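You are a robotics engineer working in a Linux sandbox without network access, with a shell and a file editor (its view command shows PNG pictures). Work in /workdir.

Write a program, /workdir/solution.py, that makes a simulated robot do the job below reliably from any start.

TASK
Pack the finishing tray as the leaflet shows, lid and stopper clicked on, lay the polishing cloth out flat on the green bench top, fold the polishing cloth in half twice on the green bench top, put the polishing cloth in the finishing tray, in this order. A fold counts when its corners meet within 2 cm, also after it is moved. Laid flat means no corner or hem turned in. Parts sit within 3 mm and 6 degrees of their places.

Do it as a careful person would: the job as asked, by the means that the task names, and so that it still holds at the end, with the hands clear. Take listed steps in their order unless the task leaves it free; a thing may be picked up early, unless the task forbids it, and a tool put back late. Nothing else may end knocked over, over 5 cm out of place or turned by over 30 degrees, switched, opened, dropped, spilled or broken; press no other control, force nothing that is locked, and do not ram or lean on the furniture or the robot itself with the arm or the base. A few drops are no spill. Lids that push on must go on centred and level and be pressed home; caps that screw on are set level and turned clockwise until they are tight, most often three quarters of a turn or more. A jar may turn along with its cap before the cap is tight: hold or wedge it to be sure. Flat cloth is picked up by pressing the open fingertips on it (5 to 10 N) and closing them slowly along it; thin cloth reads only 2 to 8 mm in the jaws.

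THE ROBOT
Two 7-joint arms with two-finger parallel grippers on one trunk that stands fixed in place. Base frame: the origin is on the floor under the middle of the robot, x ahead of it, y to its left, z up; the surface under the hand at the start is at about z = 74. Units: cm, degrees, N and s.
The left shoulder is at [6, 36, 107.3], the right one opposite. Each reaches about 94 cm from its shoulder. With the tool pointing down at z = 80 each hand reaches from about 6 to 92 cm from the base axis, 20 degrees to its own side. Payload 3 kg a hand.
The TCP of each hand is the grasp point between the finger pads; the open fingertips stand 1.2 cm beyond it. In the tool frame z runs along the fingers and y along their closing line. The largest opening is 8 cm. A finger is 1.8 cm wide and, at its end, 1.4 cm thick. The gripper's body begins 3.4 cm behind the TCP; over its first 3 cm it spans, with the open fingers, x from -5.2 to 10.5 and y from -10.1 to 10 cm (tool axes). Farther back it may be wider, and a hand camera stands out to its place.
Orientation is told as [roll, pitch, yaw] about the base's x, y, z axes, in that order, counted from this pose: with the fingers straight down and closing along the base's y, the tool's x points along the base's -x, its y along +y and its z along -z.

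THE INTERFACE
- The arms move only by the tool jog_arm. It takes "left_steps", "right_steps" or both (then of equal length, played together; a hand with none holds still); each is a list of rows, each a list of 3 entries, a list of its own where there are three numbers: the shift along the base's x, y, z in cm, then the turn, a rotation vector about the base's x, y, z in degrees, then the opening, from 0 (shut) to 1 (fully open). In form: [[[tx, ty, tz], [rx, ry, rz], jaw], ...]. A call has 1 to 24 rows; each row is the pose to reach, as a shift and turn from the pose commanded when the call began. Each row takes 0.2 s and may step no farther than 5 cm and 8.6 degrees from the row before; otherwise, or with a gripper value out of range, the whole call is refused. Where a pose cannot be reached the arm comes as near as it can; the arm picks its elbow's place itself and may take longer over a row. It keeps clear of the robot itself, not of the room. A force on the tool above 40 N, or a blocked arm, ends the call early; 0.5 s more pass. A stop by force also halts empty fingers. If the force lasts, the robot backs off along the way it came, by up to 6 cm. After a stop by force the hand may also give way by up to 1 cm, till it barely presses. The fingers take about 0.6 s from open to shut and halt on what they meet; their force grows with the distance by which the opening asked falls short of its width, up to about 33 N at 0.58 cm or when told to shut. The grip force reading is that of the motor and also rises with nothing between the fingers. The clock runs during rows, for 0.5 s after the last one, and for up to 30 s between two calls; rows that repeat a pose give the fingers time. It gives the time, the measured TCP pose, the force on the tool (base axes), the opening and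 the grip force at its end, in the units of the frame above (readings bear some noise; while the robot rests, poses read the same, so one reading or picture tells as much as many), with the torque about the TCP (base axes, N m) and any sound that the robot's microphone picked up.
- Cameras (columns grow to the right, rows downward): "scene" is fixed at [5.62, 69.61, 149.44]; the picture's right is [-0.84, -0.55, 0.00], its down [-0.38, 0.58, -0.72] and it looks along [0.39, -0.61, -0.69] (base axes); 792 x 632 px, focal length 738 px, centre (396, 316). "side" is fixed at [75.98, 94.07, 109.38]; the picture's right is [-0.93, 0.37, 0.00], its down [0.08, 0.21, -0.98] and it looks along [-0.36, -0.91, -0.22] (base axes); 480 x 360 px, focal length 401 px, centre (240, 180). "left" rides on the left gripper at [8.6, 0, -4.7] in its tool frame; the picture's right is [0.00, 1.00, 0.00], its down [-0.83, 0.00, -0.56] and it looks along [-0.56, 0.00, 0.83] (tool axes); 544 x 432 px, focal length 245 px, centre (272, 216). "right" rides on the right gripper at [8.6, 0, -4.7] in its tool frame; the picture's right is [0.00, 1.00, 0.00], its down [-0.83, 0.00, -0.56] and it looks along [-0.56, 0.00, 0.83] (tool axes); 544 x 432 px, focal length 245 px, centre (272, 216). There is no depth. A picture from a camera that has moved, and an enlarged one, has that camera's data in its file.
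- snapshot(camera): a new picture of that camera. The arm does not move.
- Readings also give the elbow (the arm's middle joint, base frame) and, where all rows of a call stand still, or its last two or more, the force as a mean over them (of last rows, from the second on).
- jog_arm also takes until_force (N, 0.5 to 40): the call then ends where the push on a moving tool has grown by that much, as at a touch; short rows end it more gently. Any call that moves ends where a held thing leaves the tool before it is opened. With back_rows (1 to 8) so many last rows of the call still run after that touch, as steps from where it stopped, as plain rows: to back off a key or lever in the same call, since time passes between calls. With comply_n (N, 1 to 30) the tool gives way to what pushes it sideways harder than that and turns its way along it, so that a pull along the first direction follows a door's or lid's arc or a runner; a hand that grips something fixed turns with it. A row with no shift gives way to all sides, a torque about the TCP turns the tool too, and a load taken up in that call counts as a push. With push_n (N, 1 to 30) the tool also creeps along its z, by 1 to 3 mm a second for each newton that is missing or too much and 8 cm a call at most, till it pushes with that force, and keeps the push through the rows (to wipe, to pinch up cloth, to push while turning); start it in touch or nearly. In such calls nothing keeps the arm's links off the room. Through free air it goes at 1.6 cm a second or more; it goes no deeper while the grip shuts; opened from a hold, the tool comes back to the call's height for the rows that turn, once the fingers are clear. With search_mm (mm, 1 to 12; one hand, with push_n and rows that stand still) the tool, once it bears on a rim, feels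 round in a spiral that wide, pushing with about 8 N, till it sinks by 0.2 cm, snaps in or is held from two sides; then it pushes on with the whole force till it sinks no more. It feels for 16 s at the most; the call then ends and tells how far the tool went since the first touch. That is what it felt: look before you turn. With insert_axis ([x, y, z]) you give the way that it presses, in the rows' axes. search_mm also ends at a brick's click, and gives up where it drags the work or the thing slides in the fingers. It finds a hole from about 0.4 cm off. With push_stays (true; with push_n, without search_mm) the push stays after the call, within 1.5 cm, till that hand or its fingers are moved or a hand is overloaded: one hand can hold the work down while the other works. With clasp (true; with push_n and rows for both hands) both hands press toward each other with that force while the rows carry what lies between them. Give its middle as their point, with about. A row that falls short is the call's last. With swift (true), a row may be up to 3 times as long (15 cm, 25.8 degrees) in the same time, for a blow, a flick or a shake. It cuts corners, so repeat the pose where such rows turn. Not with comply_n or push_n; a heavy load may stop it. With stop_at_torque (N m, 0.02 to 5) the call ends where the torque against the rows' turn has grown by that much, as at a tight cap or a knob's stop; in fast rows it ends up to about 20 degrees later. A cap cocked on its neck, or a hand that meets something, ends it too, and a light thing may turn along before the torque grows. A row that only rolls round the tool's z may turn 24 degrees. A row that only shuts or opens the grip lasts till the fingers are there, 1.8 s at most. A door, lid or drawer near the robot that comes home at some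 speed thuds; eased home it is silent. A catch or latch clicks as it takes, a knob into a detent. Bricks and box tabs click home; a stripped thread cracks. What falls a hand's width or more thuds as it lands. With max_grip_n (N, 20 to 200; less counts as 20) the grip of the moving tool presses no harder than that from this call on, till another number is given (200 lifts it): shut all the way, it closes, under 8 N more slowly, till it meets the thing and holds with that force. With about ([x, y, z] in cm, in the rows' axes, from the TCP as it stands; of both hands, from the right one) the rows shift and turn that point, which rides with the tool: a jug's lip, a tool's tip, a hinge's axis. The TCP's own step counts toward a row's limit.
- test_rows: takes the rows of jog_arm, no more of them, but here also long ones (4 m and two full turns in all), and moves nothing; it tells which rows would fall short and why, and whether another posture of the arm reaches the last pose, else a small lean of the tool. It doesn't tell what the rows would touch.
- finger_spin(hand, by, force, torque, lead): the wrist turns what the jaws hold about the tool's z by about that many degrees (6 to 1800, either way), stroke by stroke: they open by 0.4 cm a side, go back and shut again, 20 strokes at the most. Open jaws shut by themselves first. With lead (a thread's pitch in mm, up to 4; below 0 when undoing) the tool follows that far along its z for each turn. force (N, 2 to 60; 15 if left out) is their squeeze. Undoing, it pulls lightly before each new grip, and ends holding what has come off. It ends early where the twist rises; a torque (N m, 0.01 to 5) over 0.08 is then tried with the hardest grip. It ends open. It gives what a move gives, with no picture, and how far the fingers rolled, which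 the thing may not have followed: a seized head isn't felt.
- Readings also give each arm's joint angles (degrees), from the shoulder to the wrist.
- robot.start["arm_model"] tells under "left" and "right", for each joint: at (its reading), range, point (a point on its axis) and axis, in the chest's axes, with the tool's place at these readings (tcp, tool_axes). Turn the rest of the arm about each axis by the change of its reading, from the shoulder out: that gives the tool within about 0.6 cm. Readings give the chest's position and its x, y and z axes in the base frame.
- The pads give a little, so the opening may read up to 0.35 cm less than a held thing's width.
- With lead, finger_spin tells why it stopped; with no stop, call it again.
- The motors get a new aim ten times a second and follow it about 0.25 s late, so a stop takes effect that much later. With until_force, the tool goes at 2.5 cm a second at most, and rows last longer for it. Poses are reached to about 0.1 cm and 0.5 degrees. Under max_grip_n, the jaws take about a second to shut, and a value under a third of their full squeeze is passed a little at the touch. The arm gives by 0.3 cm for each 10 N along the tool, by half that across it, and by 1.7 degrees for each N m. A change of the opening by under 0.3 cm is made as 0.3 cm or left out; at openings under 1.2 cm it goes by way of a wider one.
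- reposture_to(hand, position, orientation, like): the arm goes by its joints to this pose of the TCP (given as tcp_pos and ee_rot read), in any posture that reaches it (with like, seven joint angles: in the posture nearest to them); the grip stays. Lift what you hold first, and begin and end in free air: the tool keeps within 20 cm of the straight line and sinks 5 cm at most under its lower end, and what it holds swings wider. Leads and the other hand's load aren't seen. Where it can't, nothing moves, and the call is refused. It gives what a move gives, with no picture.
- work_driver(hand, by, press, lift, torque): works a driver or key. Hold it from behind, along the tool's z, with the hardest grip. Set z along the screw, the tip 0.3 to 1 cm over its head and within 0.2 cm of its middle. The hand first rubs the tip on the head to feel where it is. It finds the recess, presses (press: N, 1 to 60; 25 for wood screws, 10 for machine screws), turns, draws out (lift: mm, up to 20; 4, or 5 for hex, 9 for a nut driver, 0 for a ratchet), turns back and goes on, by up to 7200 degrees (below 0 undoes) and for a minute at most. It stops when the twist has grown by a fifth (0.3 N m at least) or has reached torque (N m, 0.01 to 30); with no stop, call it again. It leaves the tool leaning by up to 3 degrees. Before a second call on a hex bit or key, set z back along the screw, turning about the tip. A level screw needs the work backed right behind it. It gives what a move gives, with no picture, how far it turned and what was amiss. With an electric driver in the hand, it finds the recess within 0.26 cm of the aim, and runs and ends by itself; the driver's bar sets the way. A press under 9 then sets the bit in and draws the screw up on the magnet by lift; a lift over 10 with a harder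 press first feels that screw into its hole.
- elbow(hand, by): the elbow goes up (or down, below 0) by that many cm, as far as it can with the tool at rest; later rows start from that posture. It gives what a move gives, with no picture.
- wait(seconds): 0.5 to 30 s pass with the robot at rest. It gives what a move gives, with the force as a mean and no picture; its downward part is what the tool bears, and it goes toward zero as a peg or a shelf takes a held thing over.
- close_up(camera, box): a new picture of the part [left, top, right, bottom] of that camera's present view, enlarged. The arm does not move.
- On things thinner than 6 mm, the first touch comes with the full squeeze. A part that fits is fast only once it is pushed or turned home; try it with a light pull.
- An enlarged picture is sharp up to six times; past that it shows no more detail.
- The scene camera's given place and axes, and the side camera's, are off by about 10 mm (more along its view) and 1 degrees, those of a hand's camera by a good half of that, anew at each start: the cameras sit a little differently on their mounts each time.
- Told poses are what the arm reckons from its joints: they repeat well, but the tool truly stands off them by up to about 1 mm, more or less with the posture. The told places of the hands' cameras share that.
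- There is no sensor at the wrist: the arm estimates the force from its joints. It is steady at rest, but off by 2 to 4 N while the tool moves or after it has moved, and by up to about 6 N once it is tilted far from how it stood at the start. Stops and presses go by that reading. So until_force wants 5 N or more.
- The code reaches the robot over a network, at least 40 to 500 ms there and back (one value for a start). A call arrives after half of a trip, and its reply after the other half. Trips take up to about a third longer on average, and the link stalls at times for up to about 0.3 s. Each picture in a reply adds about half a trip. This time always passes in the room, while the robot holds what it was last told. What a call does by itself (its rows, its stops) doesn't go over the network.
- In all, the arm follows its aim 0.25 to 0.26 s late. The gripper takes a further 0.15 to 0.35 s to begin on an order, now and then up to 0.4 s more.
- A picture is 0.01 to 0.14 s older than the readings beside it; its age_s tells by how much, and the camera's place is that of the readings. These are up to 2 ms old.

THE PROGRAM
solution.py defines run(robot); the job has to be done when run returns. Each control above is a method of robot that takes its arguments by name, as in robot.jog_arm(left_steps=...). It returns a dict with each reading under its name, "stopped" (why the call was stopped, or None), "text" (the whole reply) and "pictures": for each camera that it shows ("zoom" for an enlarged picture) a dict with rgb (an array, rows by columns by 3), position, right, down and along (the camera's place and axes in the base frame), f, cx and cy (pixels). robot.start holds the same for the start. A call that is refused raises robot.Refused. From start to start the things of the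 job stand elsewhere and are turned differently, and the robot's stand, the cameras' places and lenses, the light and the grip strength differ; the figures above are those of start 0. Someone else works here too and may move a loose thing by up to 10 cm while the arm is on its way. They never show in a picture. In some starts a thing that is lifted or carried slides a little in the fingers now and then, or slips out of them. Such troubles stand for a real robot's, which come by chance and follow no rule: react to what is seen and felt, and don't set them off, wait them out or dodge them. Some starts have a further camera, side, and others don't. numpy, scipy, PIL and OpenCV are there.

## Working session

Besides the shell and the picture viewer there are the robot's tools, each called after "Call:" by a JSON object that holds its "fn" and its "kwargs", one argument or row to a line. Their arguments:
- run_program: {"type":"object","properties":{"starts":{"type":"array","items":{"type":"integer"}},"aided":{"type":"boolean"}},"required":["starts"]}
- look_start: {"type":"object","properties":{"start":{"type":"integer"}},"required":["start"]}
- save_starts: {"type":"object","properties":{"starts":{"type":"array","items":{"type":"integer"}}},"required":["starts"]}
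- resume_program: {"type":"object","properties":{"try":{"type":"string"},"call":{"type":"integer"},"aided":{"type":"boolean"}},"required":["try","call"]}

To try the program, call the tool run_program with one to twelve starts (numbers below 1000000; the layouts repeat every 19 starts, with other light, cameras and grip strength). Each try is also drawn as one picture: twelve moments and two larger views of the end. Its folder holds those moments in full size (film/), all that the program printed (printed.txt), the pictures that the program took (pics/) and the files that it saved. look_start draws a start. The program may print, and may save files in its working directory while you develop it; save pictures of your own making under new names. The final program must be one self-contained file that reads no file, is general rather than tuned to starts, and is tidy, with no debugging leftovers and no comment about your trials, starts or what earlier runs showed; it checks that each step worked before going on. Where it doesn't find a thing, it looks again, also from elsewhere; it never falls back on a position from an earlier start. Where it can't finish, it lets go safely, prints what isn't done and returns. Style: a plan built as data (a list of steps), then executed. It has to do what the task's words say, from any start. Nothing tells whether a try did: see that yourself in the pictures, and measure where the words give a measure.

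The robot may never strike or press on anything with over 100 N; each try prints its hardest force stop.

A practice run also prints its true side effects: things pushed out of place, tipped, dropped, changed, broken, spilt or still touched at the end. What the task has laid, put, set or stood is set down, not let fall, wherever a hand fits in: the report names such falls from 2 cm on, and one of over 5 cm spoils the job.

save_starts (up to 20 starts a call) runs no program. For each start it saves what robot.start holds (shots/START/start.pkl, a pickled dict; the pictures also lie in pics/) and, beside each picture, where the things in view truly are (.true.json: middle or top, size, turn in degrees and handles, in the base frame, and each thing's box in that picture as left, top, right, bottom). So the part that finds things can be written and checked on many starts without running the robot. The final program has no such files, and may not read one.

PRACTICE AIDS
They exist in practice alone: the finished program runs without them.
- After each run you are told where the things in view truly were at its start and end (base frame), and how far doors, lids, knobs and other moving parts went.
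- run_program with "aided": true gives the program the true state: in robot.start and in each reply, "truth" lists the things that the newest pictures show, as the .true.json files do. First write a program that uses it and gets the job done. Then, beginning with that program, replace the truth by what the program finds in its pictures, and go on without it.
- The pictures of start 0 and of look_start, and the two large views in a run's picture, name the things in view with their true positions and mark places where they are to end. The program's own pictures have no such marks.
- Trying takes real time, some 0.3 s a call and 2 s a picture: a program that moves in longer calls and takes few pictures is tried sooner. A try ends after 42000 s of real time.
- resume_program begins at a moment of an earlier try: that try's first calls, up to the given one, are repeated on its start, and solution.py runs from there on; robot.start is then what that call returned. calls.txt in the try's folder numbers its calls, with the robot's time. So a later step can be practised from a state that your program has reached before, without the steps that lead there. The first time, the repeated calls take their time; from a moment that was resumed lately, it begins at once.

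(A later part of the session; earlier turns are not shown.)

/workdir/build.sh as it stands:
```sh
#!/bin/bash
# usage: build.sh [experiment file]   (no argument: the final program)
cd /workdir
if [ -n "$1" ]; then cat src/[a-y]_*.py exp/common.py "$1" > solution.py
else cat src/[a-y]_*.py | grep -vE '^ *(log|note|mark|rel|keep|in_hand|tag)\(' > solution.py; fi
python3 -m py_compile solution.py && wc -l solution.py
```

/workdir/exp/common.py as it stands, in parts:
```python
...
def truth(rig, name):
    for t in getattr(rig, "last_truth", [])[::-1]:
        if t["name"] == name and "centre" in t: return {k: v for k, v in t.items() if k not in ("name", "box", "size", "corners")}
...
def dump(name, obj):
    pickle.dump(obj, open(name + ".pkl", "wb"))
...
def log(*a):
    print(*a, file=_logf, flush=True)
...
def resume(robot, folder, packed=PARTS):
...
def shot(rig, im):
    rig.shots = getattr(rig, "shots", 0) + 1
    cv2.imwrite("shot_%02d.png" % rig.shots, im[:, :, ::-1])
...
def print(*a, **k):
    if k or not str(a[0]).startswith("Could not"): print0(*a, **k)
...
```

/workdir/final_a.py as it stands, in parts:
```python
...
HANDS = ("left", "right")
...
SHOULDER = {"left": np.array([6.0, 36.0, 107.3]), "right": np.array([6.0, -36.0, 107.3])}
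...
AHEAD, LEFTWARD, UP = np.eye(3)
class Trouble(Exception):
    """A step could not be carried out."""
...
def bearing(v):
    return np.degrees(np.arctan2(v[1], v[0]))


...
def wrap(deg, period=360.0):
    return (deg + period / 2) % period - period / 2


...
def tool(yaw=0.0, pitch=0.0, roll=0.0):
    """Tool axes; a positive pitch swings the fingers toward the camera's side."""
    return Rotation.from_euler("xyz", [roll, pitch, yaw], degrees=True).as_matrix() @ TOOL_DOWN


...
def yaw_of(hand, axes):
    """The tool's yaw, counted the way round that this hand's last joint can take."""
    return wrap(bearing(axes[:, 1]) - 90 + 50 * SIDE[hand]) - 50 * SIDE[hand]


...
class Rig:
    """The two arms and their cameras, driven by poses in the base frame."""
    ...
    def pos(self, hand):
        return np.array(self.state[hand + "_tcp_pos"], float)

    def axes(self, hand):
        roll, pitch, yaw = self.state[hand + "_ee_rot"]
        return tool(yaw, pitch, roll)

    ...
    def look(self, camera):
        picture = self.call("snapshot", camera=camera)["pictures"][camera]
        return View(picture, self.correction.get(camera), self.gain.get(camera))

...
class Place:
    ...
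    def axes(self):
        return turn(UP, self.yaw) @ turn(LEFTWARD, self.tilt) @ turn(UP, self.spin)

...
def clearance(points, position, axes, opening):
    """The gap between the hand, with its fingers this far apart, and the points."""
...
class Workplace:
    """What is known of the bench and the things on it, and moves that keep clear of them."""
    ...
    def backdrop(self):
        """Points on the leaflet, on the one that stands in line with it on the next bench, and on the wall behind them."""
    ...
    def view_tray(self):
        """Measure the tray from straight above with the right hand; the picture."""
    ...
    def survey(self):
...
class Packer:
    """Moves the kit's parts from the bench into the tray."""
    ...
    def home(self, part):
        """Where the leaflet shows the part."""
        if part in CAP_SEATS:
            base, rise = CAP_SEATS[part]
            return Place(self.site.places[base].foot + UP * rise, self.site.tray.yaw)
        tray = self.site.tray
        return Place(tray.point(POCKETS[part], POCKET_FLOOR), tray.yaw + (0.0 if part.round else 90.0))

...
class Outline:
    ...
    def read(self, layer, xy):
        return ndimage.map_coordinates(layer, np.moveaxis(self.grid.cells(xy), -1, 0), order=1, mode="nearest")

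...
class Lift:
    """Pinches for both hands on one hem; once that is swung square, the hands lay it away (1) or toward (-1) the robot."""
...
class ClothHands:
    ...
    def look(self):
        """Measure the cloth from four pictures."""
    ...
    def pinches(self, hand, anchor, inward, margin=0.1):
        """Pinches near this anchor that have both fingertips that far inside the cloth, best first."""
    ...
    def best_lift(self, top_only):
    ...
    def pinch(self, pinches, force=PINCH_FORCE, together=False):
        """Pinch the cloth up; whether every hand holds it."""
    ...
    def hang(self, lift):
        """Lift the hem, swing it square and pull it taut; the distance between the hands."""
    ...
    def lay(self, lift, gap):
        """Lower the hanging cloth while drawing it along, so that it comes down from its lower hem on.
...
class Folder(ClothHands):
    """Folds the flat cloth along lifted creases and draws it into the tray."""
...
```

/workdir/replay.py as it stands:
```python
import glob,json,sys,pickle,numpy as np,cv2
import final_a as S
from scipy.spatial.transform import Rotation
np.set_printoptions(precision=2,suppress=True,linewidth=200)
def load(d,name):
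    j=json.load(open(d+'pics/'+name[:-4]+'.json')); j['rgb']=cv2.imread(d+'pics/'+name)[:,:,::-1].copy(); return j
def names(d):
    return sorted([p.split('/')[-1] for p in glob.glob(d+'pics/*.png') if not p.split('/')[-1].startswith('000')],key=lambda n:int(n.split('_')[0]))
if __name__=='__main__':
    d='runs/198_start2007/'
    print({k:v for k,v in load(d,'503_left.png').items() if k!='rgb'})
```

```bash
cd /workdir && cat >> replay.py <<'E'
class Fake:
    class Refused(Exception): pass
    def __init__(s,d):
        s.d=d; s.q=names(d); s.log=[]
        s.p={'left':np.array([46,27,108.4]),'right':np.array([57.8,-16,108.4])}; s.a={h:S.tool() for h in S.HANDS}; s.w={h:8. for h in S.HANDS}
        s.start=s.state(); s.start['pictures']={h:load(d,'000_%s.png'%h) for h in S.HANDS}
    def state(s):
        r={'stopped':None}
        for h in S.HANDS:
            r[h+'_tcp_pos']=s.p[h].tolist(); r[h+'_ee_rot']=Rotation.from_matrix(s.a[h]@S.TOOL_DOWN).as_euler('xyz',degrees=True).tolist()
            r[h+'_grip_width']=max(s.w[h],0.3); r[h+'_wrist_force']=[0,0,0]; r[h+'_joint angles']=[0]*7; r[h+'_elbow']=S.SHOULDER[h]+[0,0,30]
        return r
    def jog_arm(s,**k):
        rows={}
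        for h in S.HANDS:
            if h+'_steps' in k:
                rows[h]=[(s.p[h]+t,Rotation.from_rotvec(r,degrees=True).as_matrix()@s.a[h],8*j) for t,r,j in k[h+'_steps']]
                if k.get('until_force')==5.0: rows[h]=rows[h][:4]
                s.p[h],s.a[h],s.w[h]=rows[h][-1]
        import traceback
        s.log.append(([f.name for f in traceback.extract_stack() if f.name not in('follow','call','jog_arm','<module>','move')],rows))
        r=s.state()
        if 'until_force' in k: r['stopped']='touch'
        return r
    def snapshot(s,camera):
        n=s.q.pop(0); assert camera in n,(camera,n); return {'pictures':{camera:load(s.d,n)}}
    def wait(s,**k): return s.state()
    def skip(s,n): s.q=[x for x in names(s.d) if int(x.split('_')[0])>=n]
if __name__=='__main__':
    R=Fake(d); rig=S.Rig(R); site=S.Workplace(rig); site.survey(); site.view_tray()
    print(site.leaflet,site.bench,site.tray.foot,site.tray.yaw)
    pickle.dump(dict(corr=rig.correction, gain=rig.gain, bench=site.bench, leaflet=site.leaflet, tray=(site.tray.foot, site.tray.yaw), n=0, lens=rig.lens, side=True),open(d+'site.pkl','wb'))
    pk=S.Packer(site); site.places={p:pk.home(p) for p in S.PARTS}; site.heap=np.zeros((0,3))
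    B=site.backdrop()
    for top in (False,True):
        R.skip(503); f=S.Folder(site); f.where=f.middle; f.look(); R.log=[]
        lift=f.best_lift(top); print(top,lift.spin,lift.way,[(h,p.position,round(S.yaw_of(h,p.axes)),p.axes[:,2]) for h,p in lift.pinches.items()])
        f.pinch(lift.pinches); f.lay(lift,f.hang(lift)); f.look()
        for st,rows in R.log:
            print('/'.join(st),*['%s %s y%.0f z%s c%.1f'%(h[0],r[-1][0],S.yaw_of(h,r[-1][1]),r[-1][1][:,2],min(S.clearance(B,*x) for x in r)) for h,r in rows.items()])
E
./py replay.py
```

```text
{'position': [38.58, 17.93, 118.94], 'right': [-0.0058, 1.0, 0.0068], 'down': [0.9742, 0.0041, 0.2258], 'along': [0.2257, 0.0079, -0.9742], 'f': 244.7, 'cx': 272.0, 'cy': 216.0, 'age_s': 0.117}
[[ 57.28 -43.25]
 [ 57.88  -0.75]] (array([ 17.25, -64.75]), array([79.5 , 34.75])) [ 36.94 -48.08  74.  ] 0.05918020015001701
False 2.3698770758947774 1 [('left', array([52.18, 11.3 , 75.3 ]), -92, array([ 0.,  0., -1.])), ('right', array([ 52.23, -14.57,  75.49]), -25, array([ 0.23, -0.11, -0.97]))]
pinch/touch l [ 49.18  17.3  101.  ] y-92 z[-0.  0. -1.] c18.7 r [ 49.23 -20.57 101.  ] y-25 z[ 0.23 -0.11 -0.97] c15.7
pinch/touch l [52.18 11.3  85.  ] y-92 z[-0.  0. -1.] c8.4 r [ 52.23 -14.57  85.  ] y-25 z[ 0.23 -0.11 -0.97] c5.9
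pinch/touch l [52.18 11.3  76.8 ] y-92 z[-0.  0. -1.] c7.2 r [ 52.23 -14.57  76.99] y-25 z[ 0.23 -0.11 -0.97] c2.3
pinch/touch/<genexpr>/lower l [52.18 11.3  75.35] y-92 z[-0.  0. -1.] c6.8
pinch/touch/<genexpr>/lower r [ 52.23 -14.57  75.54] y-25 z[ 0.23 -0.11 -0.97] c1.6
pinch/gather/press l [52.18 11.3  75.35] y-92 z[-0.  0. -1.] c6.8
pinch/gather/press r [ 52.23 -14.57  75.54] y-25 z[ 0.23 -0.11 -0.97] c1.6
pinch l [52.18 11.3  77.85] y-92 z[-0.  0. -1.] c7.1 r [ 52.23 -14.57  78.04] y-25 z[ 0.23 -0.11 -0.97] c2.2
hang l [ 38.5   12.94 117.  ] y-90 z[-0.  0. -1.] c8.2 r [ 38.5  -12.94 117.  ] y-23 z[ 0.24 -0.1  -0.97] c4.4
hang l [ 38.5   13.94 117.  ] y-90 z[-0.  0. -1.] c30.0 r [ 38.5  -13.94 117.  ] y-23 z[ 0.24 -0.1  -0.97] c30.0
lay l [ 15.    13.79 117.  ] y-90 z[-0.  0. -1.] c30.0 r [ 15.   -13.79 117.  ] y-22 z[-0.  0. -1.] c30.0
lay l [25.2  13.79 92.21] y-90 z[-0.18  0.   -0.98] c30.0 r [ 25.2  -13.79  92.18] y-22 z[-0.18  0.   -0.98] c30.0
lay l [47.35 13.79 78.06] y-90 z[ 0.26  0.   -0.97] c12.4 r [ 47.35 -13.79  78.03] y-22 z[ 0.26  0.   -0.97] c8.0
lay l [46.65 13.79 76.06] y-90 z[ 0.26 -0.   -0.97] c12.3 r [ 46.65 -13.79  76.03] y-22 z[ 0.26  0.   -0.97] c7.7
lay/slip_out l [46.65 16.79 76.32] y-90 z[ 0.26 -0.   -0.97] c12.3 r [ 46.65 -16.79  76.13] y-22 z[ 0.26  0.   -0.97] c7.8
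lay/slip_out/release l [46.65 16.79 84.66] y-90 z[ 0.26 -0.   -0.97] c15.1 r [ 46.65 -16.79  84.32] y-22 z[ 0.26  0.   -0.97] c7.8
look/views_from/lift_hands l [ 46.65  16.79 102.  ] y-90 z[ 0.26 -0.   -0.97] c17.7 r [ 46.65 -16.79 102.  ] y-22 z[ 0.26  0.   -0.97] c13.1
look/views_from l [ 44.84  18.   111.53] y0 z[-0.36  0.   -0.93] c19.1 r [ 44.84 -18.   111.53] y0 z[-0.36 -0.   -0.93] c19.1
look/views_from l [ 30.76  18.   112.6 ] y0 z[ 0.03 -0.   -1.  ] c25.3 r [ 30.76 -18.   112.6 ] y0 z[ 0.03  0.   -1.  ] c25.3
True 2.3698770758947774 1 [('left', array([50.31,  9.58, 75.3 ]), -92, array([ 0.,  0., -1.])), ('right', array([ 48.92, -14.35,  75.3 ]), 88, array([ 0.,  0., -1.]))]
pinch/touch l [ 47.31  15.58 101.  ] y-92 z[-0.  0. -1.] c18.7 r [ 45.92 -20.35 101.  ] y88 z[-0. -0. -1.] c14.9
pinch/touch l [50.31  9.58 85.  ] y-92 z[-0.  0. -1.] c7.6 r [ 48.92 -14.35  85.  ] y88 z[-0. -0. -1.] c5.1
pinch/touch l [50.31  9.58 76.8 ] y-92 z[-0.  0. -1.] c6.3 r [ 48.92 -14.35  76.8 ] y88 z[-0. -0. -1.] c1.5
pinch/touch/<genexpr>/lower l [50.31  9.58 75.35] y-92 z[-0.  0. -1.] c6.3
pinch/touch/<genexpr>/lower r [ 48.92 -14.35  75.35] y88 z[-0. -0. -1.] c0.9
pinch/gather/press l [50.31  9.58 75.35] y-92 z[-0.  0. -1.] c6.3
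pinch/gather/press r [ 48.92 -14.35  75.35] y88 z[-0. -0. -1.] c0.9
pinch l [50.31  9.58 77.85] y-92 z[-0.  0. -1.] c6.3 r [ 48.92 -14.35  77.85] y88 z[-0. -0. -1.] c1.3
hang l [ 38.5   11.99 117.  ] y-90 z[-0.  0. -1.] c6.9 r [ 38.5  -11.99 117.  ] y90 z[-0. -0. -1.] c3.3
hang l [ 38.5   12.99 117.  ] y-90 z[-0.  0. -1.] c30.0 r [ 38.5  -12.99 117.  ] y90 z[-0. -0. -1.] c29.9
lay l [ 15.    12.84 117.  ] y-90 z[-0.  0. -1.] c30.0 r [ 15.   -12.84 117.  ] y90 z[-0. -0. -1.] c30.0
lay l [22.4  12.84 91.04] y-90 z[-0.33  0.   -0.94] c30.0 r [ 22.4  -12.84  91.04] y90 z[-0.33 -0.   -0.94] c29.4
lay l [45.25 12.84 78.06] y-90 z[ 0.26  0.   -0.97] c12.6 r [ 45.25 -12.84  78.06] y90 z[ 0.26 -0.   -0.97] c7.5
lay l [44.55 12.84 76.06] y-90 z[ 0.26  0.   -0.97] c12.4 r [ 44.55 -12.84  76.06] y90 z[ 0.26 -0.   -0.97] c7.2
lay/slip_out l [44.55 15.84 76.32] y-90 z[ 0.26  0.   -0.97] c12.5 r [ 44.55 -15.84  76.32] y90 z[ 0.26 -0.   -0.97] c7.3
lay/slip_out/release l [44.55 15.84 84.66] y-90 z[ 0.26  0.   -0.97] c15.1 r [ 44.55 -15.84  84.66] y90 z[ 0.26 -0.   -0.97] c7.5
look/views_from/lift_hands l [ 44.55  15.84 102.  ] y-90 z[ 0.26  0.   -0.97] c18.3 r [ 44.55 -15.84 102.  ] y90 z[ 0.26 -0.   -0.97] c12.6
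look/views_from l [ 44.84  18.   111.53] y-0 z[-0.36  0.   -0.93] c19.1 r [ 44.84 -18.   111.53] y0 z[-0.36 -0.   -0.93] c18.3
look/views_from l [ 30.76  18.   112.6 ] y0 z[ 0.03 -0.   -1.  ] c25.3 r [ 30.76 -18.   112.6 ] y0 z[ 0.03 -0.   -1.  ] c25.3
```

```bash
cd /workdir && cat > exp/peek.py <<'E'
def run(robot):
    s = robot.start
    print(s.get("text", "")[:1800])
    for cam in ("scene", "side", "right", "left"):
        try:
            r = robot.snapshot(camera=cam)
        except robot.Refused:
            continue
        for t in r.get("truth", []):
            if "leaflet" in t["name"]: print(cam, {k: v for k, v in t.items() if k != "box"})
E
cp exp/peek.py solution.py
```

```text
(no output)
```

Call:
{"fn": "resume_program", "kwargs": {
  "try": "198_start2007",
  "call": 463,
  "aided": true
}}

```text
start 2007: the program ran to its end; ended at 1160 s after 4 calls; force stops 0; side effects: polishing cloth is still touched; picture: runs/199_start2007/film.png
truly, at the start (base frame, cm): wax tin middle [32.9, -5.3, 76.0], turned 95.0 degrees; teak oil bottle middle [32.7, 13.3, 78.1], turned -168.0 degrees; cork rubbing block middle [24.9, 10.2, 75.8], turned -106.0 degrees; wax tin lid middle [21.8, -0.5, 74.6], turned -54.0 degrees; bottle stopper middle [25.7, 18.1, 75.2], turned 164.0 degrees; polishing cloth middle [59.1, 15.1, 75.9], its own corners [[54.6, 22.0, 74.1], [48.0, 15.9, 74.6], [68.3, 10.0, 74.1], [66.8, 23.0, 74.1]], 24% lying open; green bench top top [48.5, -15.0, 74.0], turned -90.0 degrees; finishing tray top [33.5, -48.0, 74.6], turned -90.0 degrees; leaflet middle [67.1, -21.7, 87.3], turned -91.0 degrees; finishing tray middle [37.0, -48.0, 75.4], turned -90.0 degrees
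truly, at the end (base frame, cm): wax tin middle [48.1, -41.2, 77.2], turned 78.0 degrees; teak oil bottle middle [48.0, -49.1, 79.3], turned 150.0 degrees; cork rubbing block middle [47.9, -56.3, 77.0], turned -91.0 degrees; wax tin lid middle [48.1, -41.2, 79.0], turned -99.0 degrees; bottle stopper middle [48.0, -49.1, 83.4], turned 112.0 degrees; polishing cloth middle [40.0, -1.4, 74.3], its own corners [[29.1, 13.0, 74.1], [28.3, -13.3, 74.4], [54.1, -17.5, 74.2], [55.4, 11.4, 75.1]], 79% lying open; green bench top top [48.5, -15.0, 74.0], turned -90.0 degrees; finishing tray top [33.4, -48.2, 74.6], turned -92.0 degrees; leaflet middle [67.1, -21.7, 87.3], turned -91.0 degrees
time_s: 1158.1
left_tcp_pos: [30.77, 11.62, 75.66]
left_ee_rot: [-0.6, 14.9, -5.2]
left_wrist_force: [0.6, 0.0, 6.5]
left_torque: [0.1, 0.51, 0.14]
left_grip_width: 0.22
left_grasp_force: 31.0
left_joint angles: [10.6, 20.7, 26.8, 155.2, -2.8, 18.7, 34.6]
left_elbow: [23.0, 29.01, 134.32]
right_tcp_pos: [53.31, 10.05, 75.51]
right_ee_rot: [0.1, -14.8, 175.2]
right_wrist_force: [2.2, 1.4, 5.7]
right_torque: [-0.02, 0.11, 0.17]
right_grip_width: 0.19
right_grasp_force: 30.5
right_joint angles: [32.4, 51.5, 11.4, 88.5, 2.0, 51.2, -136.1]
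right_elbow: [30.21, -18.69, 120.69]
right joints allow a turn about the tool's z of: [0.0, -90.0]
chest position: [-0.02, -0.01, 107.29]
chest axes: [[1.0, 0.0, 0.0001], [0.0, 1.0, 0.0], [-0.0001, 0.0, 1.0]]
scene {'name': 'leaflet', 'centre': [67.1, -21.7, 87.3], 'size': [42.0, 19.3, 26.5], 'yaw': -91.0, 'tilt': 0, 'foot_top_z': [74.0, 100.5]}
side {'name': 'leaflet', 'centre': [67.1, -21.7, 87.3], 'size': [42.0, 19.3, 26.5], 'yaw': -91.0, 'tilt': 0, 'foot_top_z': [74.0, 100.5]}
right {'name': 'leaflet', 'centre': [67.1, -21.7, 87.3], 'size': [42.0, 19.3, 26.5], 'yaw': -91.0, 'tilt': 0, 'foot_top_z': [74.0, 100.5]}
left {'name': 'leaflet', 'centre': [67.1, -21.7, 87.3], 'size': [42.0, 19.3, 26.5], 'yaw': -91.0, 'tilt': 0, 'foot_top_z': [74.0, 100.5]}
```

```bash
cd /workdir && cp final_a.py solution.py
```

```text
(no output)
```

```bash
cd /workdir && cat > exp/h1.py <<'E'
def run(robot):
    rig, site, pk = resume(robot, "198_start2007")
    f = Folder(site)
    def leaf(tag):
        v = rig.look("scene"); shot(rig, v.rgb); v = rig.look("side"); shot(rig, v.rgb); log(tag, truth(rig, "leaflet"), rig.state["right_joint angles"], rig.state["left_joint angles"])
    rig.follow({h: [(rig.pos(h) + UP * 2.5, None, 0.0)] for h in HANDS}, step=1.5)
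    spin = wrap(90 - bearing(np.array([29.1, 13.0]) - [55.4, 11.4]))
    log("spin", spin)
    follow = rig.follow
    def watched(*a, **k):
        r = follow(*a, **k); log("TEXT", r["text"][:300].replace("\n", " ")); leaf("after"); return r
    rig.follow = watched
    f.hang(Lift(0, {}, spin, 1))
E
./build.sh exp/h1.py
```

```text
2648 solution.py
```

Call:
{"fn": "resume_program", "kwargs": {
  "try": "198_start2007",
  "call": 463,
  "aided": true
}}

```text
start 2007: the program ran to its end; ended at 1173 s after 12 calls; force stops 0; side effects: polishing cloth is still touched; picture: runs/200_start2007/film.png
truly, at the start (base frame, cm): wax tin middle [32.9, -5.3, 76.0], turned 95.0 degrees; teak oil bottle middle [32.7, 13.3, 78.1], turned -168.0 degrees; cork rubbing block middle [24.9, 10.2, 75.8], turned -106.0 degrees; wax tin lid middle [21.8, -0.5, 74.6], turned -54.0 degrees; bottle stopper middle [25.7, 18.1, 75.2], turned 164.0 degrees; polishing cloth middle [59.1, 15.1, 75.9], its own corners [[54.6, 22.0, 74.1], [48.0, 15.9, 74.6], [68.3, 10.0, 74.1], [66.8, 23.0, 74.1]], 24% lying open; green bench top top [48.5, -15.0, 74.0], turned -90.0 degrees; finishing tray top [33.5, -48.0, 74.6], turned -90.0 degrees; leaflet middle [67.1, -21.7, 87.3], turned -91.0 degrees; finishing tray middle [37.0, -48.0, 75.4], turned -90.0 degrees
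truly, at the end (base frame, cm): wax tin middle [48.1, -41.2, 77.2], turned 78.0 degrees; teak oil bottle middle [48.0, -49.1, 79.3], turned 150.0 degrees; cork rubbing block middle [47.9, -56.3, 77.0], turned -91.0 degrees; wax tin lid middle [48.1, -41.2, 79.0], turned -99.0 degrees; bottle stopper middle [48.0, -49.1, 83.4], turned 112.0 degrees; polishing cloth middle [40.1, 1.4, 74.9], its own corners [[29.6, 20.5, 76.5], [24.7, -4.9, 74.1], [49.6, -17.4, 74.2], [54.3, 3.0, 78.1]], 73% lying open; green bench top top [48.5, -15.0, 74.0], turned -90.0 degrees; finishing tray top [33.4, -48.2, 74.6], turned -92.0 degrees; leaflet middle [67.2, -22.8, 87.3], turned -90.0 degrees
```

```bash
cd /workdir && cp final_a.py solution.py; cat runs/200_start2007/log.txt | cut -c1-400
```

```text
#2  t=1161 (3s) l [30.73, 11.7, 78.08] [-1, 15, -5] w0.22 F[1.0, -0.8, -0.3] e4 r [53.18, 9.86, 77.63] [0, -15, 175] w0.19 F[1.8, -0.4, -0.2] e3  
spin -86.51861593026749
#3  t=1162 (2s) l [30.73, 11.66, 78.45] [-1, 15, -6] w0.22 F[1.0, -0.2, 0.0] e4 r [52.61, 8.75, 79.6] [0, -15, 171] w0.19 F[-0.6, 0.8, -0.4] e3  
TEXT time_s: 1161.7 left_tcp_pos: [30.73, 11.66, 78.45] left_ee_rot: [-0.6, 14.9, -5.7] left_wrist_force: [1.0, -0.2, 0.0] left_torque: [-0.04, 0.66, -0.06] left_grip_width: 0.22 left_grasp_force: 30.8 left_joint angles: [6.6, 14.6, 32.3, 156.6, 2.3, 23.2, 31.1] left_elbow: [20.1, 29.91, 136.1] left hand
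after {'centre': [67.1, -21.7, 87.3], 'yaw': -91.0, 'tilt': 0, 'foot_top_z': [74.0, 100.5]} [30.9, 44.4, 12.1, 94.7, 3.5, 51.8, -133.4] [6.6, 14.6, 32.3, 156.6, 2.3, 23.2, 31.1]
#6  t=1168 (12s) l [30.76, 17.19, 78.44] [-1, 15, -6] w0.22 F[0.3, -2.2, 0.8] e3 r [52.69, 3.23, 79.71] [0, -15, 171] w0.19 F[0.3, 1.5, 2.2] e3  
TEXT time_s: 1168.0 left_tcp_pos: [30.76, 17.19, 78.44] left_ee_rot: [-0.6, 14.9, -5.7] left_wrist_force: [0.3, -2.2, 0.8] left_torque: [0.3, 0.35, 0.04] left_grip_width: 0.22 left_grasp_force: 31.3 left_joint angles: [0.8, 10.8, 31.7, 162.2, 4.4, 21.7, 22.8] left_elbow: [18.7, 31.51, 137.0] right_tcp_po
after {'centre': [67.1, -21.7, 87.3], 'yaw': -91.0, 'tilt': 0, 'foot_top_z': [74.0, 100.5]} [26.4, 39.4, 12.3, 103.8, 3.7, 48.4, -137.4] [0.8, 10.8, 31.7, 162.2, 4.4, 21.7, 22.8]
#9  t=1172 (7s) l [30.73, 18.93, 78.43] [-1, 15, -6] w0.22 F[1.3, -0.4, 2.0] e3 r [52.75, 1.46, 79.68] [0, -15, 171] w0.19 F[-0.3, 0.7, 0.3] e3 stopped in row 9 (right hand): TOUCH was asked; the commanded pose now lies on the 
TEXT time_s: 1171.6 left_tcp_pos: [30.73, 18.93, 78.43] left_ee_rot: [-0.6, 14.9, -5.7] left_wrist_force: [1.3, -0.4, 2.0] left_torque: [-0.18, 0.38, 0.14] left_grip_width: 0.22 left_grasp_force: 31.3 left_joint angles: [-0.9, 9.6, 31.2, 163.8, 4.9, 21.3, 20.2] left_elbow: [18.3, 31.89, 137.3] right_tcp_
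after {'centre': [67.2, -22.8, 87.3], 'yaw': -90.0, 'tilt': 0, 'foot_top_z': [74.0, 100.5]} [24.6, 37.8, 12.5, 106.7, 4.0, 46.9, -138.9] [-0.9, 9.6, 31.2, 163.8, 4.9, 21.3, 20.2]
CLOTH #12 hang gap 28.1 29.6,20.5,2.5 24.7,-4.9,0.1 49.6,-17.4,0.2 54.3,3.0,4.1 | pairs 21.3 26.0 top 5.9 open 0.73
```

```bash
cd /workdir && cat > exp/h1.py <<'E'
def run(robot):
    rig, site, pk = resume(robot, "198_start2007")
    f = Folder(site)
    rig.follow({h: [(rig.pos(h) + UP * 2.5, None, 0.0)] for h in HANDS}, step=1.5)
    spin = wrap(90 - bearing(np.array([29.1, 13.0]) - [55.4, 11.4]))
    call = rig.call
    def watched(name, **k):
        if name == "jog_arm":
            t = robot.test_rows(**{a: b for a, b in k.items() if "steps" in a}); log("TEST", {a: b for a, b in t.items() if a not in ("truth", "pictures")})
        r = call(name, **k); log("REPLY", {a: b for a, b in r.items() if a not in ("truth", "pictures")}); raise Trouble("enough")
    rig.call = watched
    try: f.hang(Lift(0, {}, spin, 1))
    except Trouble: pass
    rig.call = call
    shot(rig, rig.look("scene").rgb); shot(rig, rig.look("side").rgb)
E
./build.sh exp/h1.py
```

```text
2650 solution.py
```

Call:
{"fn": "resume_program", "kwargs": {
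  "try": "198_start2007",
  "call": 463,
  "aided": true
}}

```text
start 2007: the program ran to its end; ended at 1163 s after 6 calls; force stops 0; side effects: polishing cloth is still touched; picture: runs/201_start2007/film.png
truly, at the start (base frame, cm): wax tin middle [32.9, -5.3, 76.0], turned 95.0 degrees; teak oil bottle middle [32.7, 13.3, 78.1], turned -168.0 degrees; cork rubbing block middle [24.9, 10.2, 75.8], turned -106.0 degrees; wax tin lid middle [21.8, -0.5, 74.6], turned -54.0 degrees; bottle stopper middle [25.7, 18.1, 75.2], turned 164.0 degrees; polishing cloth middle [59.1, 15.1, 75.9], its own corners [[54.6, 22.0, 74.1], [48.0, 15.9, 74.6], [68.3, 10.0, 74.1], [66.8, 23.0, 74.1]], 24% lying open; green bench top top [48.5, -15.0, 74.0], turned -90.0 degrees; finishing tray top [33.5, -48.0, 74.6], turned -90.0 degrees; leaflet middle [67.1, -21.7, 87.3], turned -91.0 degrees; finishing tray middle [37.0, -48.0, 75.4], turned -90.0 degrees
truly, at the end (base frame, cm): wax tin middle [48.1, -41.2, 77.2], turned 78.0 degrees; teak oil bottle middle [48.0, -49.1, 79.3], turned 150.0 degrees; cork rubbing block middle [47.9, -56.3, 77.0], turned -91.0 degrees; wax tin lid middle [48.1, -41.2, 79.0], turned -99.0 degrees; bottle stopper middle [48.0, -49.1, 83.4], turned 112.0 degrees; polishing cloth middle [40.1, -1.3, 74.8], its own corners [[28.8, 12.7, 76.4], [28.1, -13.1, 74.3], [54.1, -17.5, 74.2], [54.1, 10.4, 78.0]], 78% lying open; green bench top top [48.5, -15.0, 74.0], turned -90.0 degrees; finishing tray top [33.4, -48.2, 74.6], turned -92.0 degrees; leaflet middle [67.1, -21.7, 87.3], turned -91.0 degrees
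```

```bash
cd /workdir && cp final_a.py solution.py; cat runs/201_start2007/log.txt | cut -c1-3500
```

```text
#2  t=1161 (4s) l [30.73, 11.7, 78.08] [-1, 15, -5] w0.22 F[1.0, -0.8, -0.3] e4 r [53.18, 9.86, 77.63] [0, -15, 175] w0.19 F[1.8, -0.4, -0.2] e3  
TEST {'stopped': None, 'text': 'left hand would fall short: row 1, 2, 3, 4, 5 (row 1: the arm would meet the other arm; short by 1.6 cm and 3.0 degrees; another posture of the arm reaches the last pose)', 'left hand would fall short': 'row 1, 2, 3, 4, 5 (row 1: the arm would meet the other arm; short by 1.6 cm and 3.0 degrees; another posture of the arm reaches the last pose)'}
#3  t=1162 (3s) l [30.7, 11.7, 78.42] [-1, 15, -6] w0.22 F[1.0, 0.4, 0.9] e4 r [52.64, 8.79, 79.75] [0, -15, 171] w0.19 F[2.0, 2.1, 0.3] e3  
REPLY {'stopped': None, 'text': "time_s: 1162.0\nleft_tcp_pos: [30.7, 11.7, 78.42]\nleft_ee_rot: [-0.6, 15.0, -5.6]\nleft_wrist_force: [1.0, 0.4, 0.9]\nleft_torque: [-0.24, 0.54, 0.13]\nleft_grip_width: 0.22\nleft_grasp_force: 30.8\nleft_joint angles: [6.6, 14.6, 32.3, 156.6, 2.3, 23.2, 31.1]\nleft_elbow: [20.1, 29.91, 136.1]\nleft hand out of reach, approached as far as the arm can: row 1 (row 1: the arm would meet the other arm; short by 1.6 cm and 3.0 degrees)\nright_tcp_pos: [52.64, 8.79, 79.75]\nright_ee_rot: [-0.2, -15.0, 171.3]\nright_wrist_force: [2.0, 2.1, 0.3]\nright_torque: [-0.1, 0.27, 0.32]\nright_grip_width: 0.19\nright_grasp_force: 31.1\nright_joint angles: [30.7, 44.2, 12.3, 95.0, 3.7, 51.3, -133.5]\nright_elbow: [29.01, -20.28, 124.28]\nleft joints allow a turn about the tool's z of: [160.0, -100.0]\nright joints allow a turn about the tool's z of: [0.0, -100.0]\nchest position: [-0.0, -0.01, 107.29]\nchest axes: [[1.0, 0.0001, 0.0], [-0.0001, 1.0, 0.0], [0.0, 0.0, 1.0]]", 'time_s': 1162.0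, 'left_tcp_pos': [30.7, 11.7, 78.42], 'left_ee_rot': [-0.6, 15.0, -5.6], 'left_wrist_force': [1.0, 0.4, 0.9], 'left_torque': [-0.24, 0.54, 0.13], 'left_grip_width': 0.22, 'left_grasp_force': 30.8, 'left_joint angles': [6.6, 14.6, 32.3, 156.6, 2.3, 23.2, 31.1], 'left_elbow': [20.1, 29.91, 136.1], 'left hand out of reach, approached as far as the arm can': 'row 1 (row 1: the arm would meet the other arm; short by 1.6 cm and 3.0 degrees)', 'right_tcp_pos': [52.64, 8.79, 79.75], 'right_ee_rot': [-0.2, -15.0, 171.3], 'right_wrist_force': [2.0, 2.1, 0.3], 'right_torque': [-0.1, 0.27, 0.32], 'right_grip_width': 0.19, 'right_grasp_force': 31.1, 'right_joint angles': [30.7, 44.2, 12.3, 95.0, 3.7, 51.3, -133.5], 'right_elbow': [29.01, -20.28, 124.28], "left joints allow a turn about the tool's z of": [160.0, -100.0], "right joints allow a turn about the tool's z of": [0.0, -100.0], 'chest position': [-0.0, -0.01, 107.29], 'chest axes': [[1.0, 0.0001, 0.0], [-0.0001, 1.0, 0.0], [0.0, 0.0, 1.0]]}
```

```bash
cd /workdir && cat > m.py <<'E'
import glob,re
n=0;bad=[]
for f in sorted(glob.glob('runs/*/log.txt'),key=lambda f:int(f.split('/')[1].split('_')[0])):
    k=int(f.split('/')[1].split('_')[0])
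    if k<150 or k>198: continue
    L=open(f).read().split('\n')
    for i,l in enumerate(L):
        if 'hang gap' in l:
            n+=1
            j=i-1
            while j>0 and not L[j].startswith('#'): j-=1
            z=[float(x) for x in re.findall(r'[lr] \[[-\d.]+, [-\d.]+, ([-\d.]+)\]',L[j])]
            if z and min(z)<113: bad.append((f,L[j][:170]))
print(n,len(bad))
for b in bad: print(*b)
E
./py m.py; grep -n 'def hang' -A26 src/*.py | cut -c1-190; cat ed.py
```

```text
91 1
runs/191_start44/log.txt #301  t=634 (7s) l [31.95, 13.78, 79.99] [0, 30, -83] w0.18 F[0.2, -2.8, -0.6] e12 r [32.61, -13.5, 80.02] [0, 30, 7] w0.22 F[-0.7, 2.3, -2.9] e2 stopped in row 4 (left h
src/h_cloth.py:275:    def hang(self, lift):
src/h_cloth.py-276-        """Lift the hem, swing it square and pull it taut; the distance between the hands."""
src/h_cloth.py-277-        rig = self.rig
src/h_cloth.py-278-        held = {h: rig.pos(h) for h in HANDS}
src/h_cloth.py-279-        centre, gap = (held["left"] + held["right"]) / 2, np.linalg.norm(held["left"] - held["right"])
src/h_cloth.py-280-        top = at(self.middle, HANG_Z)
src/h_cloth.py-281-        rig.follow({h: [(at((centre + top) / 2 + turn(UP, lift.spin / 2) @ (held[h] - centre), 100),
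src/h_cloth.py-282-                         turn(UP, lift.spin / 2) @ rig.axes(h), None),
src/h_cloth.py-283-                        (top + [0, SIDE[h] * gap / 2, 0], turn(UP, lift.spin) @ rig.axes(h), None)] for h in HANDS}, step=2.5)
src/h_cloth.py-284-        rig.raise_elbows()
src/h_cloth.py-285-        for _ in range(3):
src/h_cloth.py-286-            taut = rig.follow({h: [(rig.pos(h) + [0, np.clip(21 - gap / 2, 0.5, 5.5) * SIDE[h], 0], None, None)] for h in HANDS},
src/h_cloth.py-287-                              step=0.25, until_force=5.0)["stopped"]
src/h_cloth.py-288-            gap = np.linalg.norm(rig.pos("left") - rig.pos("right"))
src/h_cloth.py-289-            if taut or gap > 41 or not all(map(self.holds, HANDS)):
src/h_cloth.py-290-                break
src/h_cloth.py-291-        rel(rig, "hang gap %.1f" % gap, picture=True)
src/h_cloth.py-292-        return gap - 0.3
src/h_cloth.py-293-
src/h_cloth.py-294-    def lay(self, lift, gap):
src/h_cloth.py-295-        """Lower the hanging cloth while drawing it along, so that it comes down from its lower hem on.
src/h_cloth.py-296-
src/h_cloth.py-297-        On the way out, the bench's edge strokes open what is turned under.
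src/h_cloth.py-298-        """
src/h_cloth.py-299-        rig, way = self.rig, lift.way
src/h_cloth.py-300-        square = gap > 27 and all(abs(rig.axes(h)[0, 1]) > 0.9 for h in HANDS) and (way > 0 or self.front > 26)
src/h_cloth.py-301-        length = CLOTH_SIDE - np.mean([pinch.inside for pinch in lift.pinches.values()])
def sub(f,a,b,n=1):
    f=f if '/' in f else __import__('glob').glob('/workdir/src/%s*'%f)[0]
    s=open(f).read(); assert s.count(a)>=1,(f,a); assert n==0 or s.count(a)==1,('many',f,a); open(f,'w').write(s.replace(a,b))
def between(f,a,z,b):
    f=f if '/' in f else __import__('glob').glob('/workdir/src/%s*'%f)[0]
    s=open(f).read(); i=s.index(a); j=s.index(z,i+1) if z else len(s); open(f,'w').write(s[:i]+b+s[j:])
```

```bash
cd /workdir && grep -n -E '^#(29[3-9]|30[0-9]) ' runs/191_start44/log.txt | cut -c1-230; cat > m.py <<'E'
import glob,re
for f in sorted(glob.glob('runs/19*/log.txt')):
    L=open(f).read().split('\n')
    for i,l in enumerate(L):
        if re.search(r'stopped',l) and 'TOUCH' not in l: print(f[5:20],l[:260]); 
E
./py m.py | tail -40
```

```text
310:#293  t=602 (2s) l [31.29, 13.89, 86.13] [0, 30, -83] w4.14 F[-0.9, 1.6, 0.3] e-0 r [32.44, -13.23, 84.91] [0, 30, 7] w4.21 F[1.4, -1.2, -0.5] e1  
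312:#294  t=607 (4s) l [31.43, 13.49, 77.11] [0, 30, -83] w4.14 F[-0.5, 0.0, -0.8] e13 r [32.55, -13.17, 77.13] [0, 30, 7] w4.21 F[0.0, 0.0, -1.6] e3  
313:#295  t=609 (6s) l [31.49, 13.44, 75.7] [0, 30, -83] w4.14 F[0.1, 2.6, 1.8] e14 stopped in row 5 (left hand): TOUCH was asked; the commanded pose now lies  
314:#296  t=611 (8s) r [32.52, -13.14, 75.66] [0, 30, 7] w4.21 F[1.6, 0.1, -1.4] e3 stopped in row 5 (right hand): TOUCH was asked; the commanded pose now lies 
315:#297  t=620 (39s) l [31.47, 13.49, 75.67] [0, 30, -83] w0.18 F[-0.1, 3.3, 12.5] e14  
316:#298  t=630 (54s) r [32.37, -13.11, 75.64] [0, 30, 7] w0.22 F[-1.3, 1.3, 6.5] e3  
318:#299  t=632 (6s) l [31.43, 13.51, 77.93] [0, 30, -83] w0.18 F[0.4, -0.9, -0.9] e12 r [32.29, -13.16, 77.72] [0, 30, 7] w0.22 F[0.5, 1.6, -3.7] e3  
321:#300  t=632 (4s) l [31.96, 13.57, 79.96] [0, 30, -83] w0.18 F[-0.5, 0.6, -1.7] e12 r [32.63, -13.18, 80.02] [0, 30, 7] w0.22 F[-0.7, 2.2, -1.2] e2  
322:#301  t=634 (7s) l [31.95, 13.78, 79.99] [0, 30, -83] w0.18 F[0.2, -2.8, -0.6] e12 r [32.61, -13.5, 80.02] [0, 30, 7] w0.22 F[-0.7, 2.3, -2.9] e2 stopped in row 4 (left hand): TOUCH was asked; the commanded pose now lies  
324:#303  t=639 (21s) l [59.38, 13.65, 116.93] [0, 0, -84] w0.18 F[0.0, -0.6, -1.3] e2 r [59.45, -13.58, 117.03] [0, 0, 6] w0.22 F[1.4, -0.6, -1.2] e0  
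325:#304 wait t=641 (6s) l [59.35, 13.65, 116.92] [0, 0, -83] w0.18 F[0.1, -0.3, -0.3] e2 r [59.4, -13.57, 117.01] [0, 0, 6] w0.22 F[0.8, -0.7, -0.8] e0  
326:#305  t=644 (14s) l [47.22, 13.46, 97.02] [0, 0, -83] w0.18 F[1.7, 0.2, -0.2] e-4 r [47.22, -13.49, 97.0] [0, 0, 6] w0.22 F[1.4, -1.8, -0.5] e-1  
327:#306  t=648 (17s) l [32.07, 13.44, 78.11] [-15, 2, -83] w0.18 F[1.1, 1.4, -2.2] e9 r [32.04, -13.53, 77.94] [1, 15, 7] w0.22 F[2.2, -1.1, -1.5] e2  
328:#307  t=650 (7s) l [32.8, 13.47, 76.08] [-15, 2, -83] w0.18 F[-0.4, -0.6, 1.2] e10 r [32.84, -13.45, 75.86] [2, 15, 6] w0.22 F[-0.9, 0.8, 0.4] e3  
329:#308  t=652 (9s) l [32.84, 16.54, 76.33] [-15, 2, -84] w1.98 F[-0.6, -1.0, 0.1] e9 r [32.8, -16.41, 75.91] [2, 15, 7] w2.02 F[1.8, 0.8, -3.6] e3  
330:#309  t=654 (8s) l [32.8, 16.59, 84.65] [-15, 2, -84] w4.18 F[0.4, -1.0, -1.3] e-4 r [32.78, -16.45, 84.15] [2, 15, 7] w4.21 F[2.8, -2.0, -3.2] e-1  
190_start24/log #333  t=691 (7s) l [47.93, -3.47, 80.44] [0, 0, -20] w0.00 F[-0.5, 1.4, -0.4] e3 stopped in row 23 (left hand): the held thing left the tool; the commanded  
190_start24/log #449  t=933 (4s) r [52.95, -5.95, 77.69] [0, 0, 18] w0.00 F[-0.2, -1.1, 1.2] e11 stopped in row 14 (right hand): the held thing left the tool; the commanded 
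190_start29/log #174  t=324 (9s) r [53.38, -30.31, 79.96] [0, 1, -1] w5.64 F[-0.1, -0.4, 2.4] e20 stopped in row 8 (right hand): it sank and bears again, or is held from two {'the right tool went since': [0.16, 0.11, -0.57], 'head pan, tilt': [-3.1, 53.3]}
190_start29/log #202  t=377 (4s) r [58.67, -22.47, 83.26] [0, 0, 7] w0.00 F[-1.7, 1.1, -0.8] e20 stopped in row 16 (right hand): the held thing left the tool; the commanded {'head pan, tilt': [-3.1, 53.3]}
190_start33/log #403  t=640 (3s) r [56.34, -48.04, 85.74] [0, 40, -54] w1.26 F[3.6, 0.0, 0.3] e2 stopped in row 9 (right hand): the held thing left the tool; the commanded  
190_start33/log #514  t=843 (2s) r [48.25, -42.13, 80.57] [0, 0, 56] w2.02 F[0.8, -0.5, 1.1] e-24 stopped in row 8 (right hand): the held thing left the tool; the commanded  
191_start39/log #237  t=503 (8s) l [31.01, 8.32, 75.64] [0, 14, -21] w3.69 F[-2.1, -0.3, 0.7] e7 stopped in row 5 (left hand): the force on the tool passed its limit at 55  
191_start43/log #72  t=122 (6s) r [64.09, -21.52, 82.11] [0, 0, 7] w3.48 F[2.2, 1.4, -0.2] e2 stopped in row 19 (right hand): the held thing left the tool; the commanded 
191_start44/log #101  t=195 (4s) r [53.28, -30.47, 79.92] [0, -1, 0] w5.65 F[-1.0, -1.1, 1.2] e3 stopped in row 8 (right hand): it sank and bears again, or is held from two {'the right tool went since': [0.01, -0.01, -0.47]}
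191_start44/log #1214  t=2567 (11s) r [30.23, -18.02, 75.72] [0, 30, 87] w2.02 F[0.2, -3.6, -2.3] e11 stopped in row 10 (right hand): the force on the tool passed its limit at 5 
191_start44/log #1215  t=2569 (5s) r [30.23, -18.08, 75.67] [0, 30, 87] w1.51 F[-0.2, -1.8, -1.0] e11 stopped in row 5 (right hand): the force on the tool passed its limit at 54 
191_start46/log #601  t=1423 (15s) r [35.45, -14.97, 75.55] [0, 15, 90] w0.22 F[-1.5, 0.6, 5.8] e-6 stopped in row 17 (right hand): the force on the tool passed its limit at 4 
191_start47/log #241  t=494 (28s) l [55.42, 28.96, 75.49] [0, 0, -13] w0.75 F[0.1, 0.0, 2.5] e-2 stopped in row 14 (left hand): the held thing left the tool; the commanded  
193_start45/log #9  t=26 (3s) r [30.18, -17.35, 75.55] [0, 30, 87] w0.32 F[-2.2, 1.1, 1.5] e5 stopped in row 15 (right hand): the force on the tool passed its limit at 48 N (th 
193_start45/log #12  t=34 (3s) r [30.14, -17.3, 75.54] [0, 30, 87] w0.00 F[-2.5, 1.9, 5.4] e5 stopped in row 17 (right hand): the force on the tool passed its limit at 44 N (th 
193_start45/log #17  t=45 (2s) r [35.32, -14.69, 75.47] [0, 15, 90] w0.30 F[-0.7, 0.9, 2.1] e4 stopped in row 15 (right hand): the force on the tool passed its limit at 42 N (th 
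193_start45/log #23  t=59 (2s) r [35.33, -14.67, 75.45] [0, 15, 90] w1.39 F[-2.2, 1.3, 1.8] e4 stopped in row 12 (right hand): the force on the tool passed its limit at 40 N (th 
193_start45/log #26  t=66 (2s) r [35.4, -14.63, 75.44] [0, 15, 90] w0.00 F[-1.6, 1.2, -0.4] e4 stopped in row 16 (right hand): the force on the tool passed its limit at 47 N (th 
193_start45/log #40  t=102 (2s) r [29.88, -16.97, 75.26] [0, 0, 0] w1.42 F[0.0, 1.0, 0.5] e2 stopped in row 13 (right hand): the force on the tool passed its limit at 48 N (th 
193_start45/log #51  t=127 (1s) r [31.27, -11.83, 75.46] [0, 14, 21] w4.19 F[-1.5, 1.7, -1.5] e5 stopped in row 3 (right hand): the force on the tool passed its limit at 40 N (the 
194_start41/log #30  t=822 (24s) r [48.48, -34.1, 76.14] [0, 0, 0] w1.29 F[-0.7, 0.5, 0.3] e2 stopped in row 13 (right hand): the held thing left the tool; the commanded pose i 
196_start45/log #30  t=1452 (23s) r [33.85, -43.04, 76.31] [0, 15, 0] w0.64 F[-0.2, 1.2, -0.7] e-1 stopped in row 15 (right hand): the held thing left the tool; the commanded pose i 
```

```bash
cd /workdir && cp -r src src_old14 && ./build.sh && cmp solution.py final_a.py && ls src && grep -n 'def let_go' -B1 -A9 src/*.py | cut -c1-170; grep -n 'def spread' -A26 src/h_cloth.py; awk 'length>130{print FILENAME": "FNR": "$0}' src/*.py | grep -vE ': +(log|note|mark|rel|keep|in_hand|tag)\('
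```

```text
2453 solution.py
a_head.py
b_rig.py
c_see.py
d_parts.py
e_bench.py
f_pack.py
g_sheet.py
h_cloth.py
i_fold.py
j_plan.py
src/f_pack.py-378-
src/f_pack.py:379:    def let_go(self):
src/f_pack.py-380-        rig, hand = self.rig, self.grasp.hand
src/f_pack.py-381-        rig.move(hand, jaw=(self.grasp.width + 1.4) / FULL_OPEN)
src/f_pack.py-382-        rig.move(hand, rig.pos(hand) + UP * HOVER, step=2.0)
src/f_pack.py-383-        self.part = None
src/f_pack.py-384-
src/f_pack.py-385-    def relay(self):
src/f_pack.py-386-        """Set the held part down on a free spot, in an attitude nearer to the one that the right hand needs."""
src/f_pack.py-387-        site, part, hand, tilt = self.site, self.part, self.grasp.hand, self.grasp.tilt
src/f_pack.py-388-        points = site.obstacles()
--
src/i_fold.py-212-
src/i_fold.py:213:    def let_go(self):
src/i_fold.py-214-        """After a failed step, lower what the hands still hold of the cloth, and open them."""
src/i_fold.py-215-        rig, hands = self.rig, [h for h in HANDS if self.holds(h)]
src/i_fold.py-216-        if hands:
src/i_fold.py-217-            rig.follow({h: [(np.minimum(rig.pos(h), self.site.ground(rig.pos(h)) + UP * 5), None, None)] for h in hands},
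src/i_fold.py-218-                       step=1.0, until_force=10.0)
src/i_fold.py-219-            self.release(hands)
src/i_fold.py-220-        self.site.lift_hands()
408:    def spread(self):
409-        """Work the cloth open, each time lifting it by the two points that promise most, until it lies flat."""
410-        widest, stalled = 0.0, 0
411-        for _ in range(ROUNDS):
412-            self.look()
413-            if self.finish():
414-                return
415-            outline = self.outline
416-            stalled = 0 if outline.openness > min(widest + 0.04, 0.75) else stalled + 1
417-            widest = max(widest, outline.openness)
418-            liftable = stalled < 4 and outline.centre[0] < self.back - 6
419-            lift = self.best_lift(stalled % 2 == 1 and not self.missed) if liftable else None
420-            if lift is None:
421-                tag("trail")
422-                widest = 0.0
423-                self.trail()
424-            elif self.pinch(lift.pinches):
425-                tag(("away" if lift.way > 0 else "toward") + " %.0f" % lift.cost)
426-                self.lay(lift, self.hang(lift))
427-            else:
428-                tag("miss")
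429-                self.release()
430-        raise Trouble("the cloth does not lie flat")
src/e_bench.py: 7: TRAY_RIM = np.array([[x, y, TRAY_HEIGHT] for x in (-15, *np.linspace(-14.2, 15, 31)) for y in (-11.5, 11.5, *np.linspace(-10.7, 10.7, 23))
src/e_bench.py: 80:         flanks = [at(foot, BENCH_Z) + slope * [1, 1, share] for foot in (*self.leaflet, border) for share in np.arange(0, 1, 0.15)]
src/f_pack.py: 423:         site.travel("right", *hover_pose(top, tool(site.tray.yaw)), jaw=1.0, height=max(top[2] + HOVER, rig.pos("right")[2], 91.0))
src/h_cloth.py: 117:         spans = np.array([[x, side * y] for side in (1, -1) for x in (-0.9, 0.9) for y in (0.8, opening / 2, opening / 2 + overlap)])
src/h_cloth.py: 131:         """The angle nearest to the wish at which the tool can lean about this line, for the arm's reach and the leaflet's sake."""
src/h_cloth.py: 220:             stopped = self.press({h: [(before * width * pinches[h].drift, (1 - now) * width) for before, now in zip(shut, shut[1:])]
```

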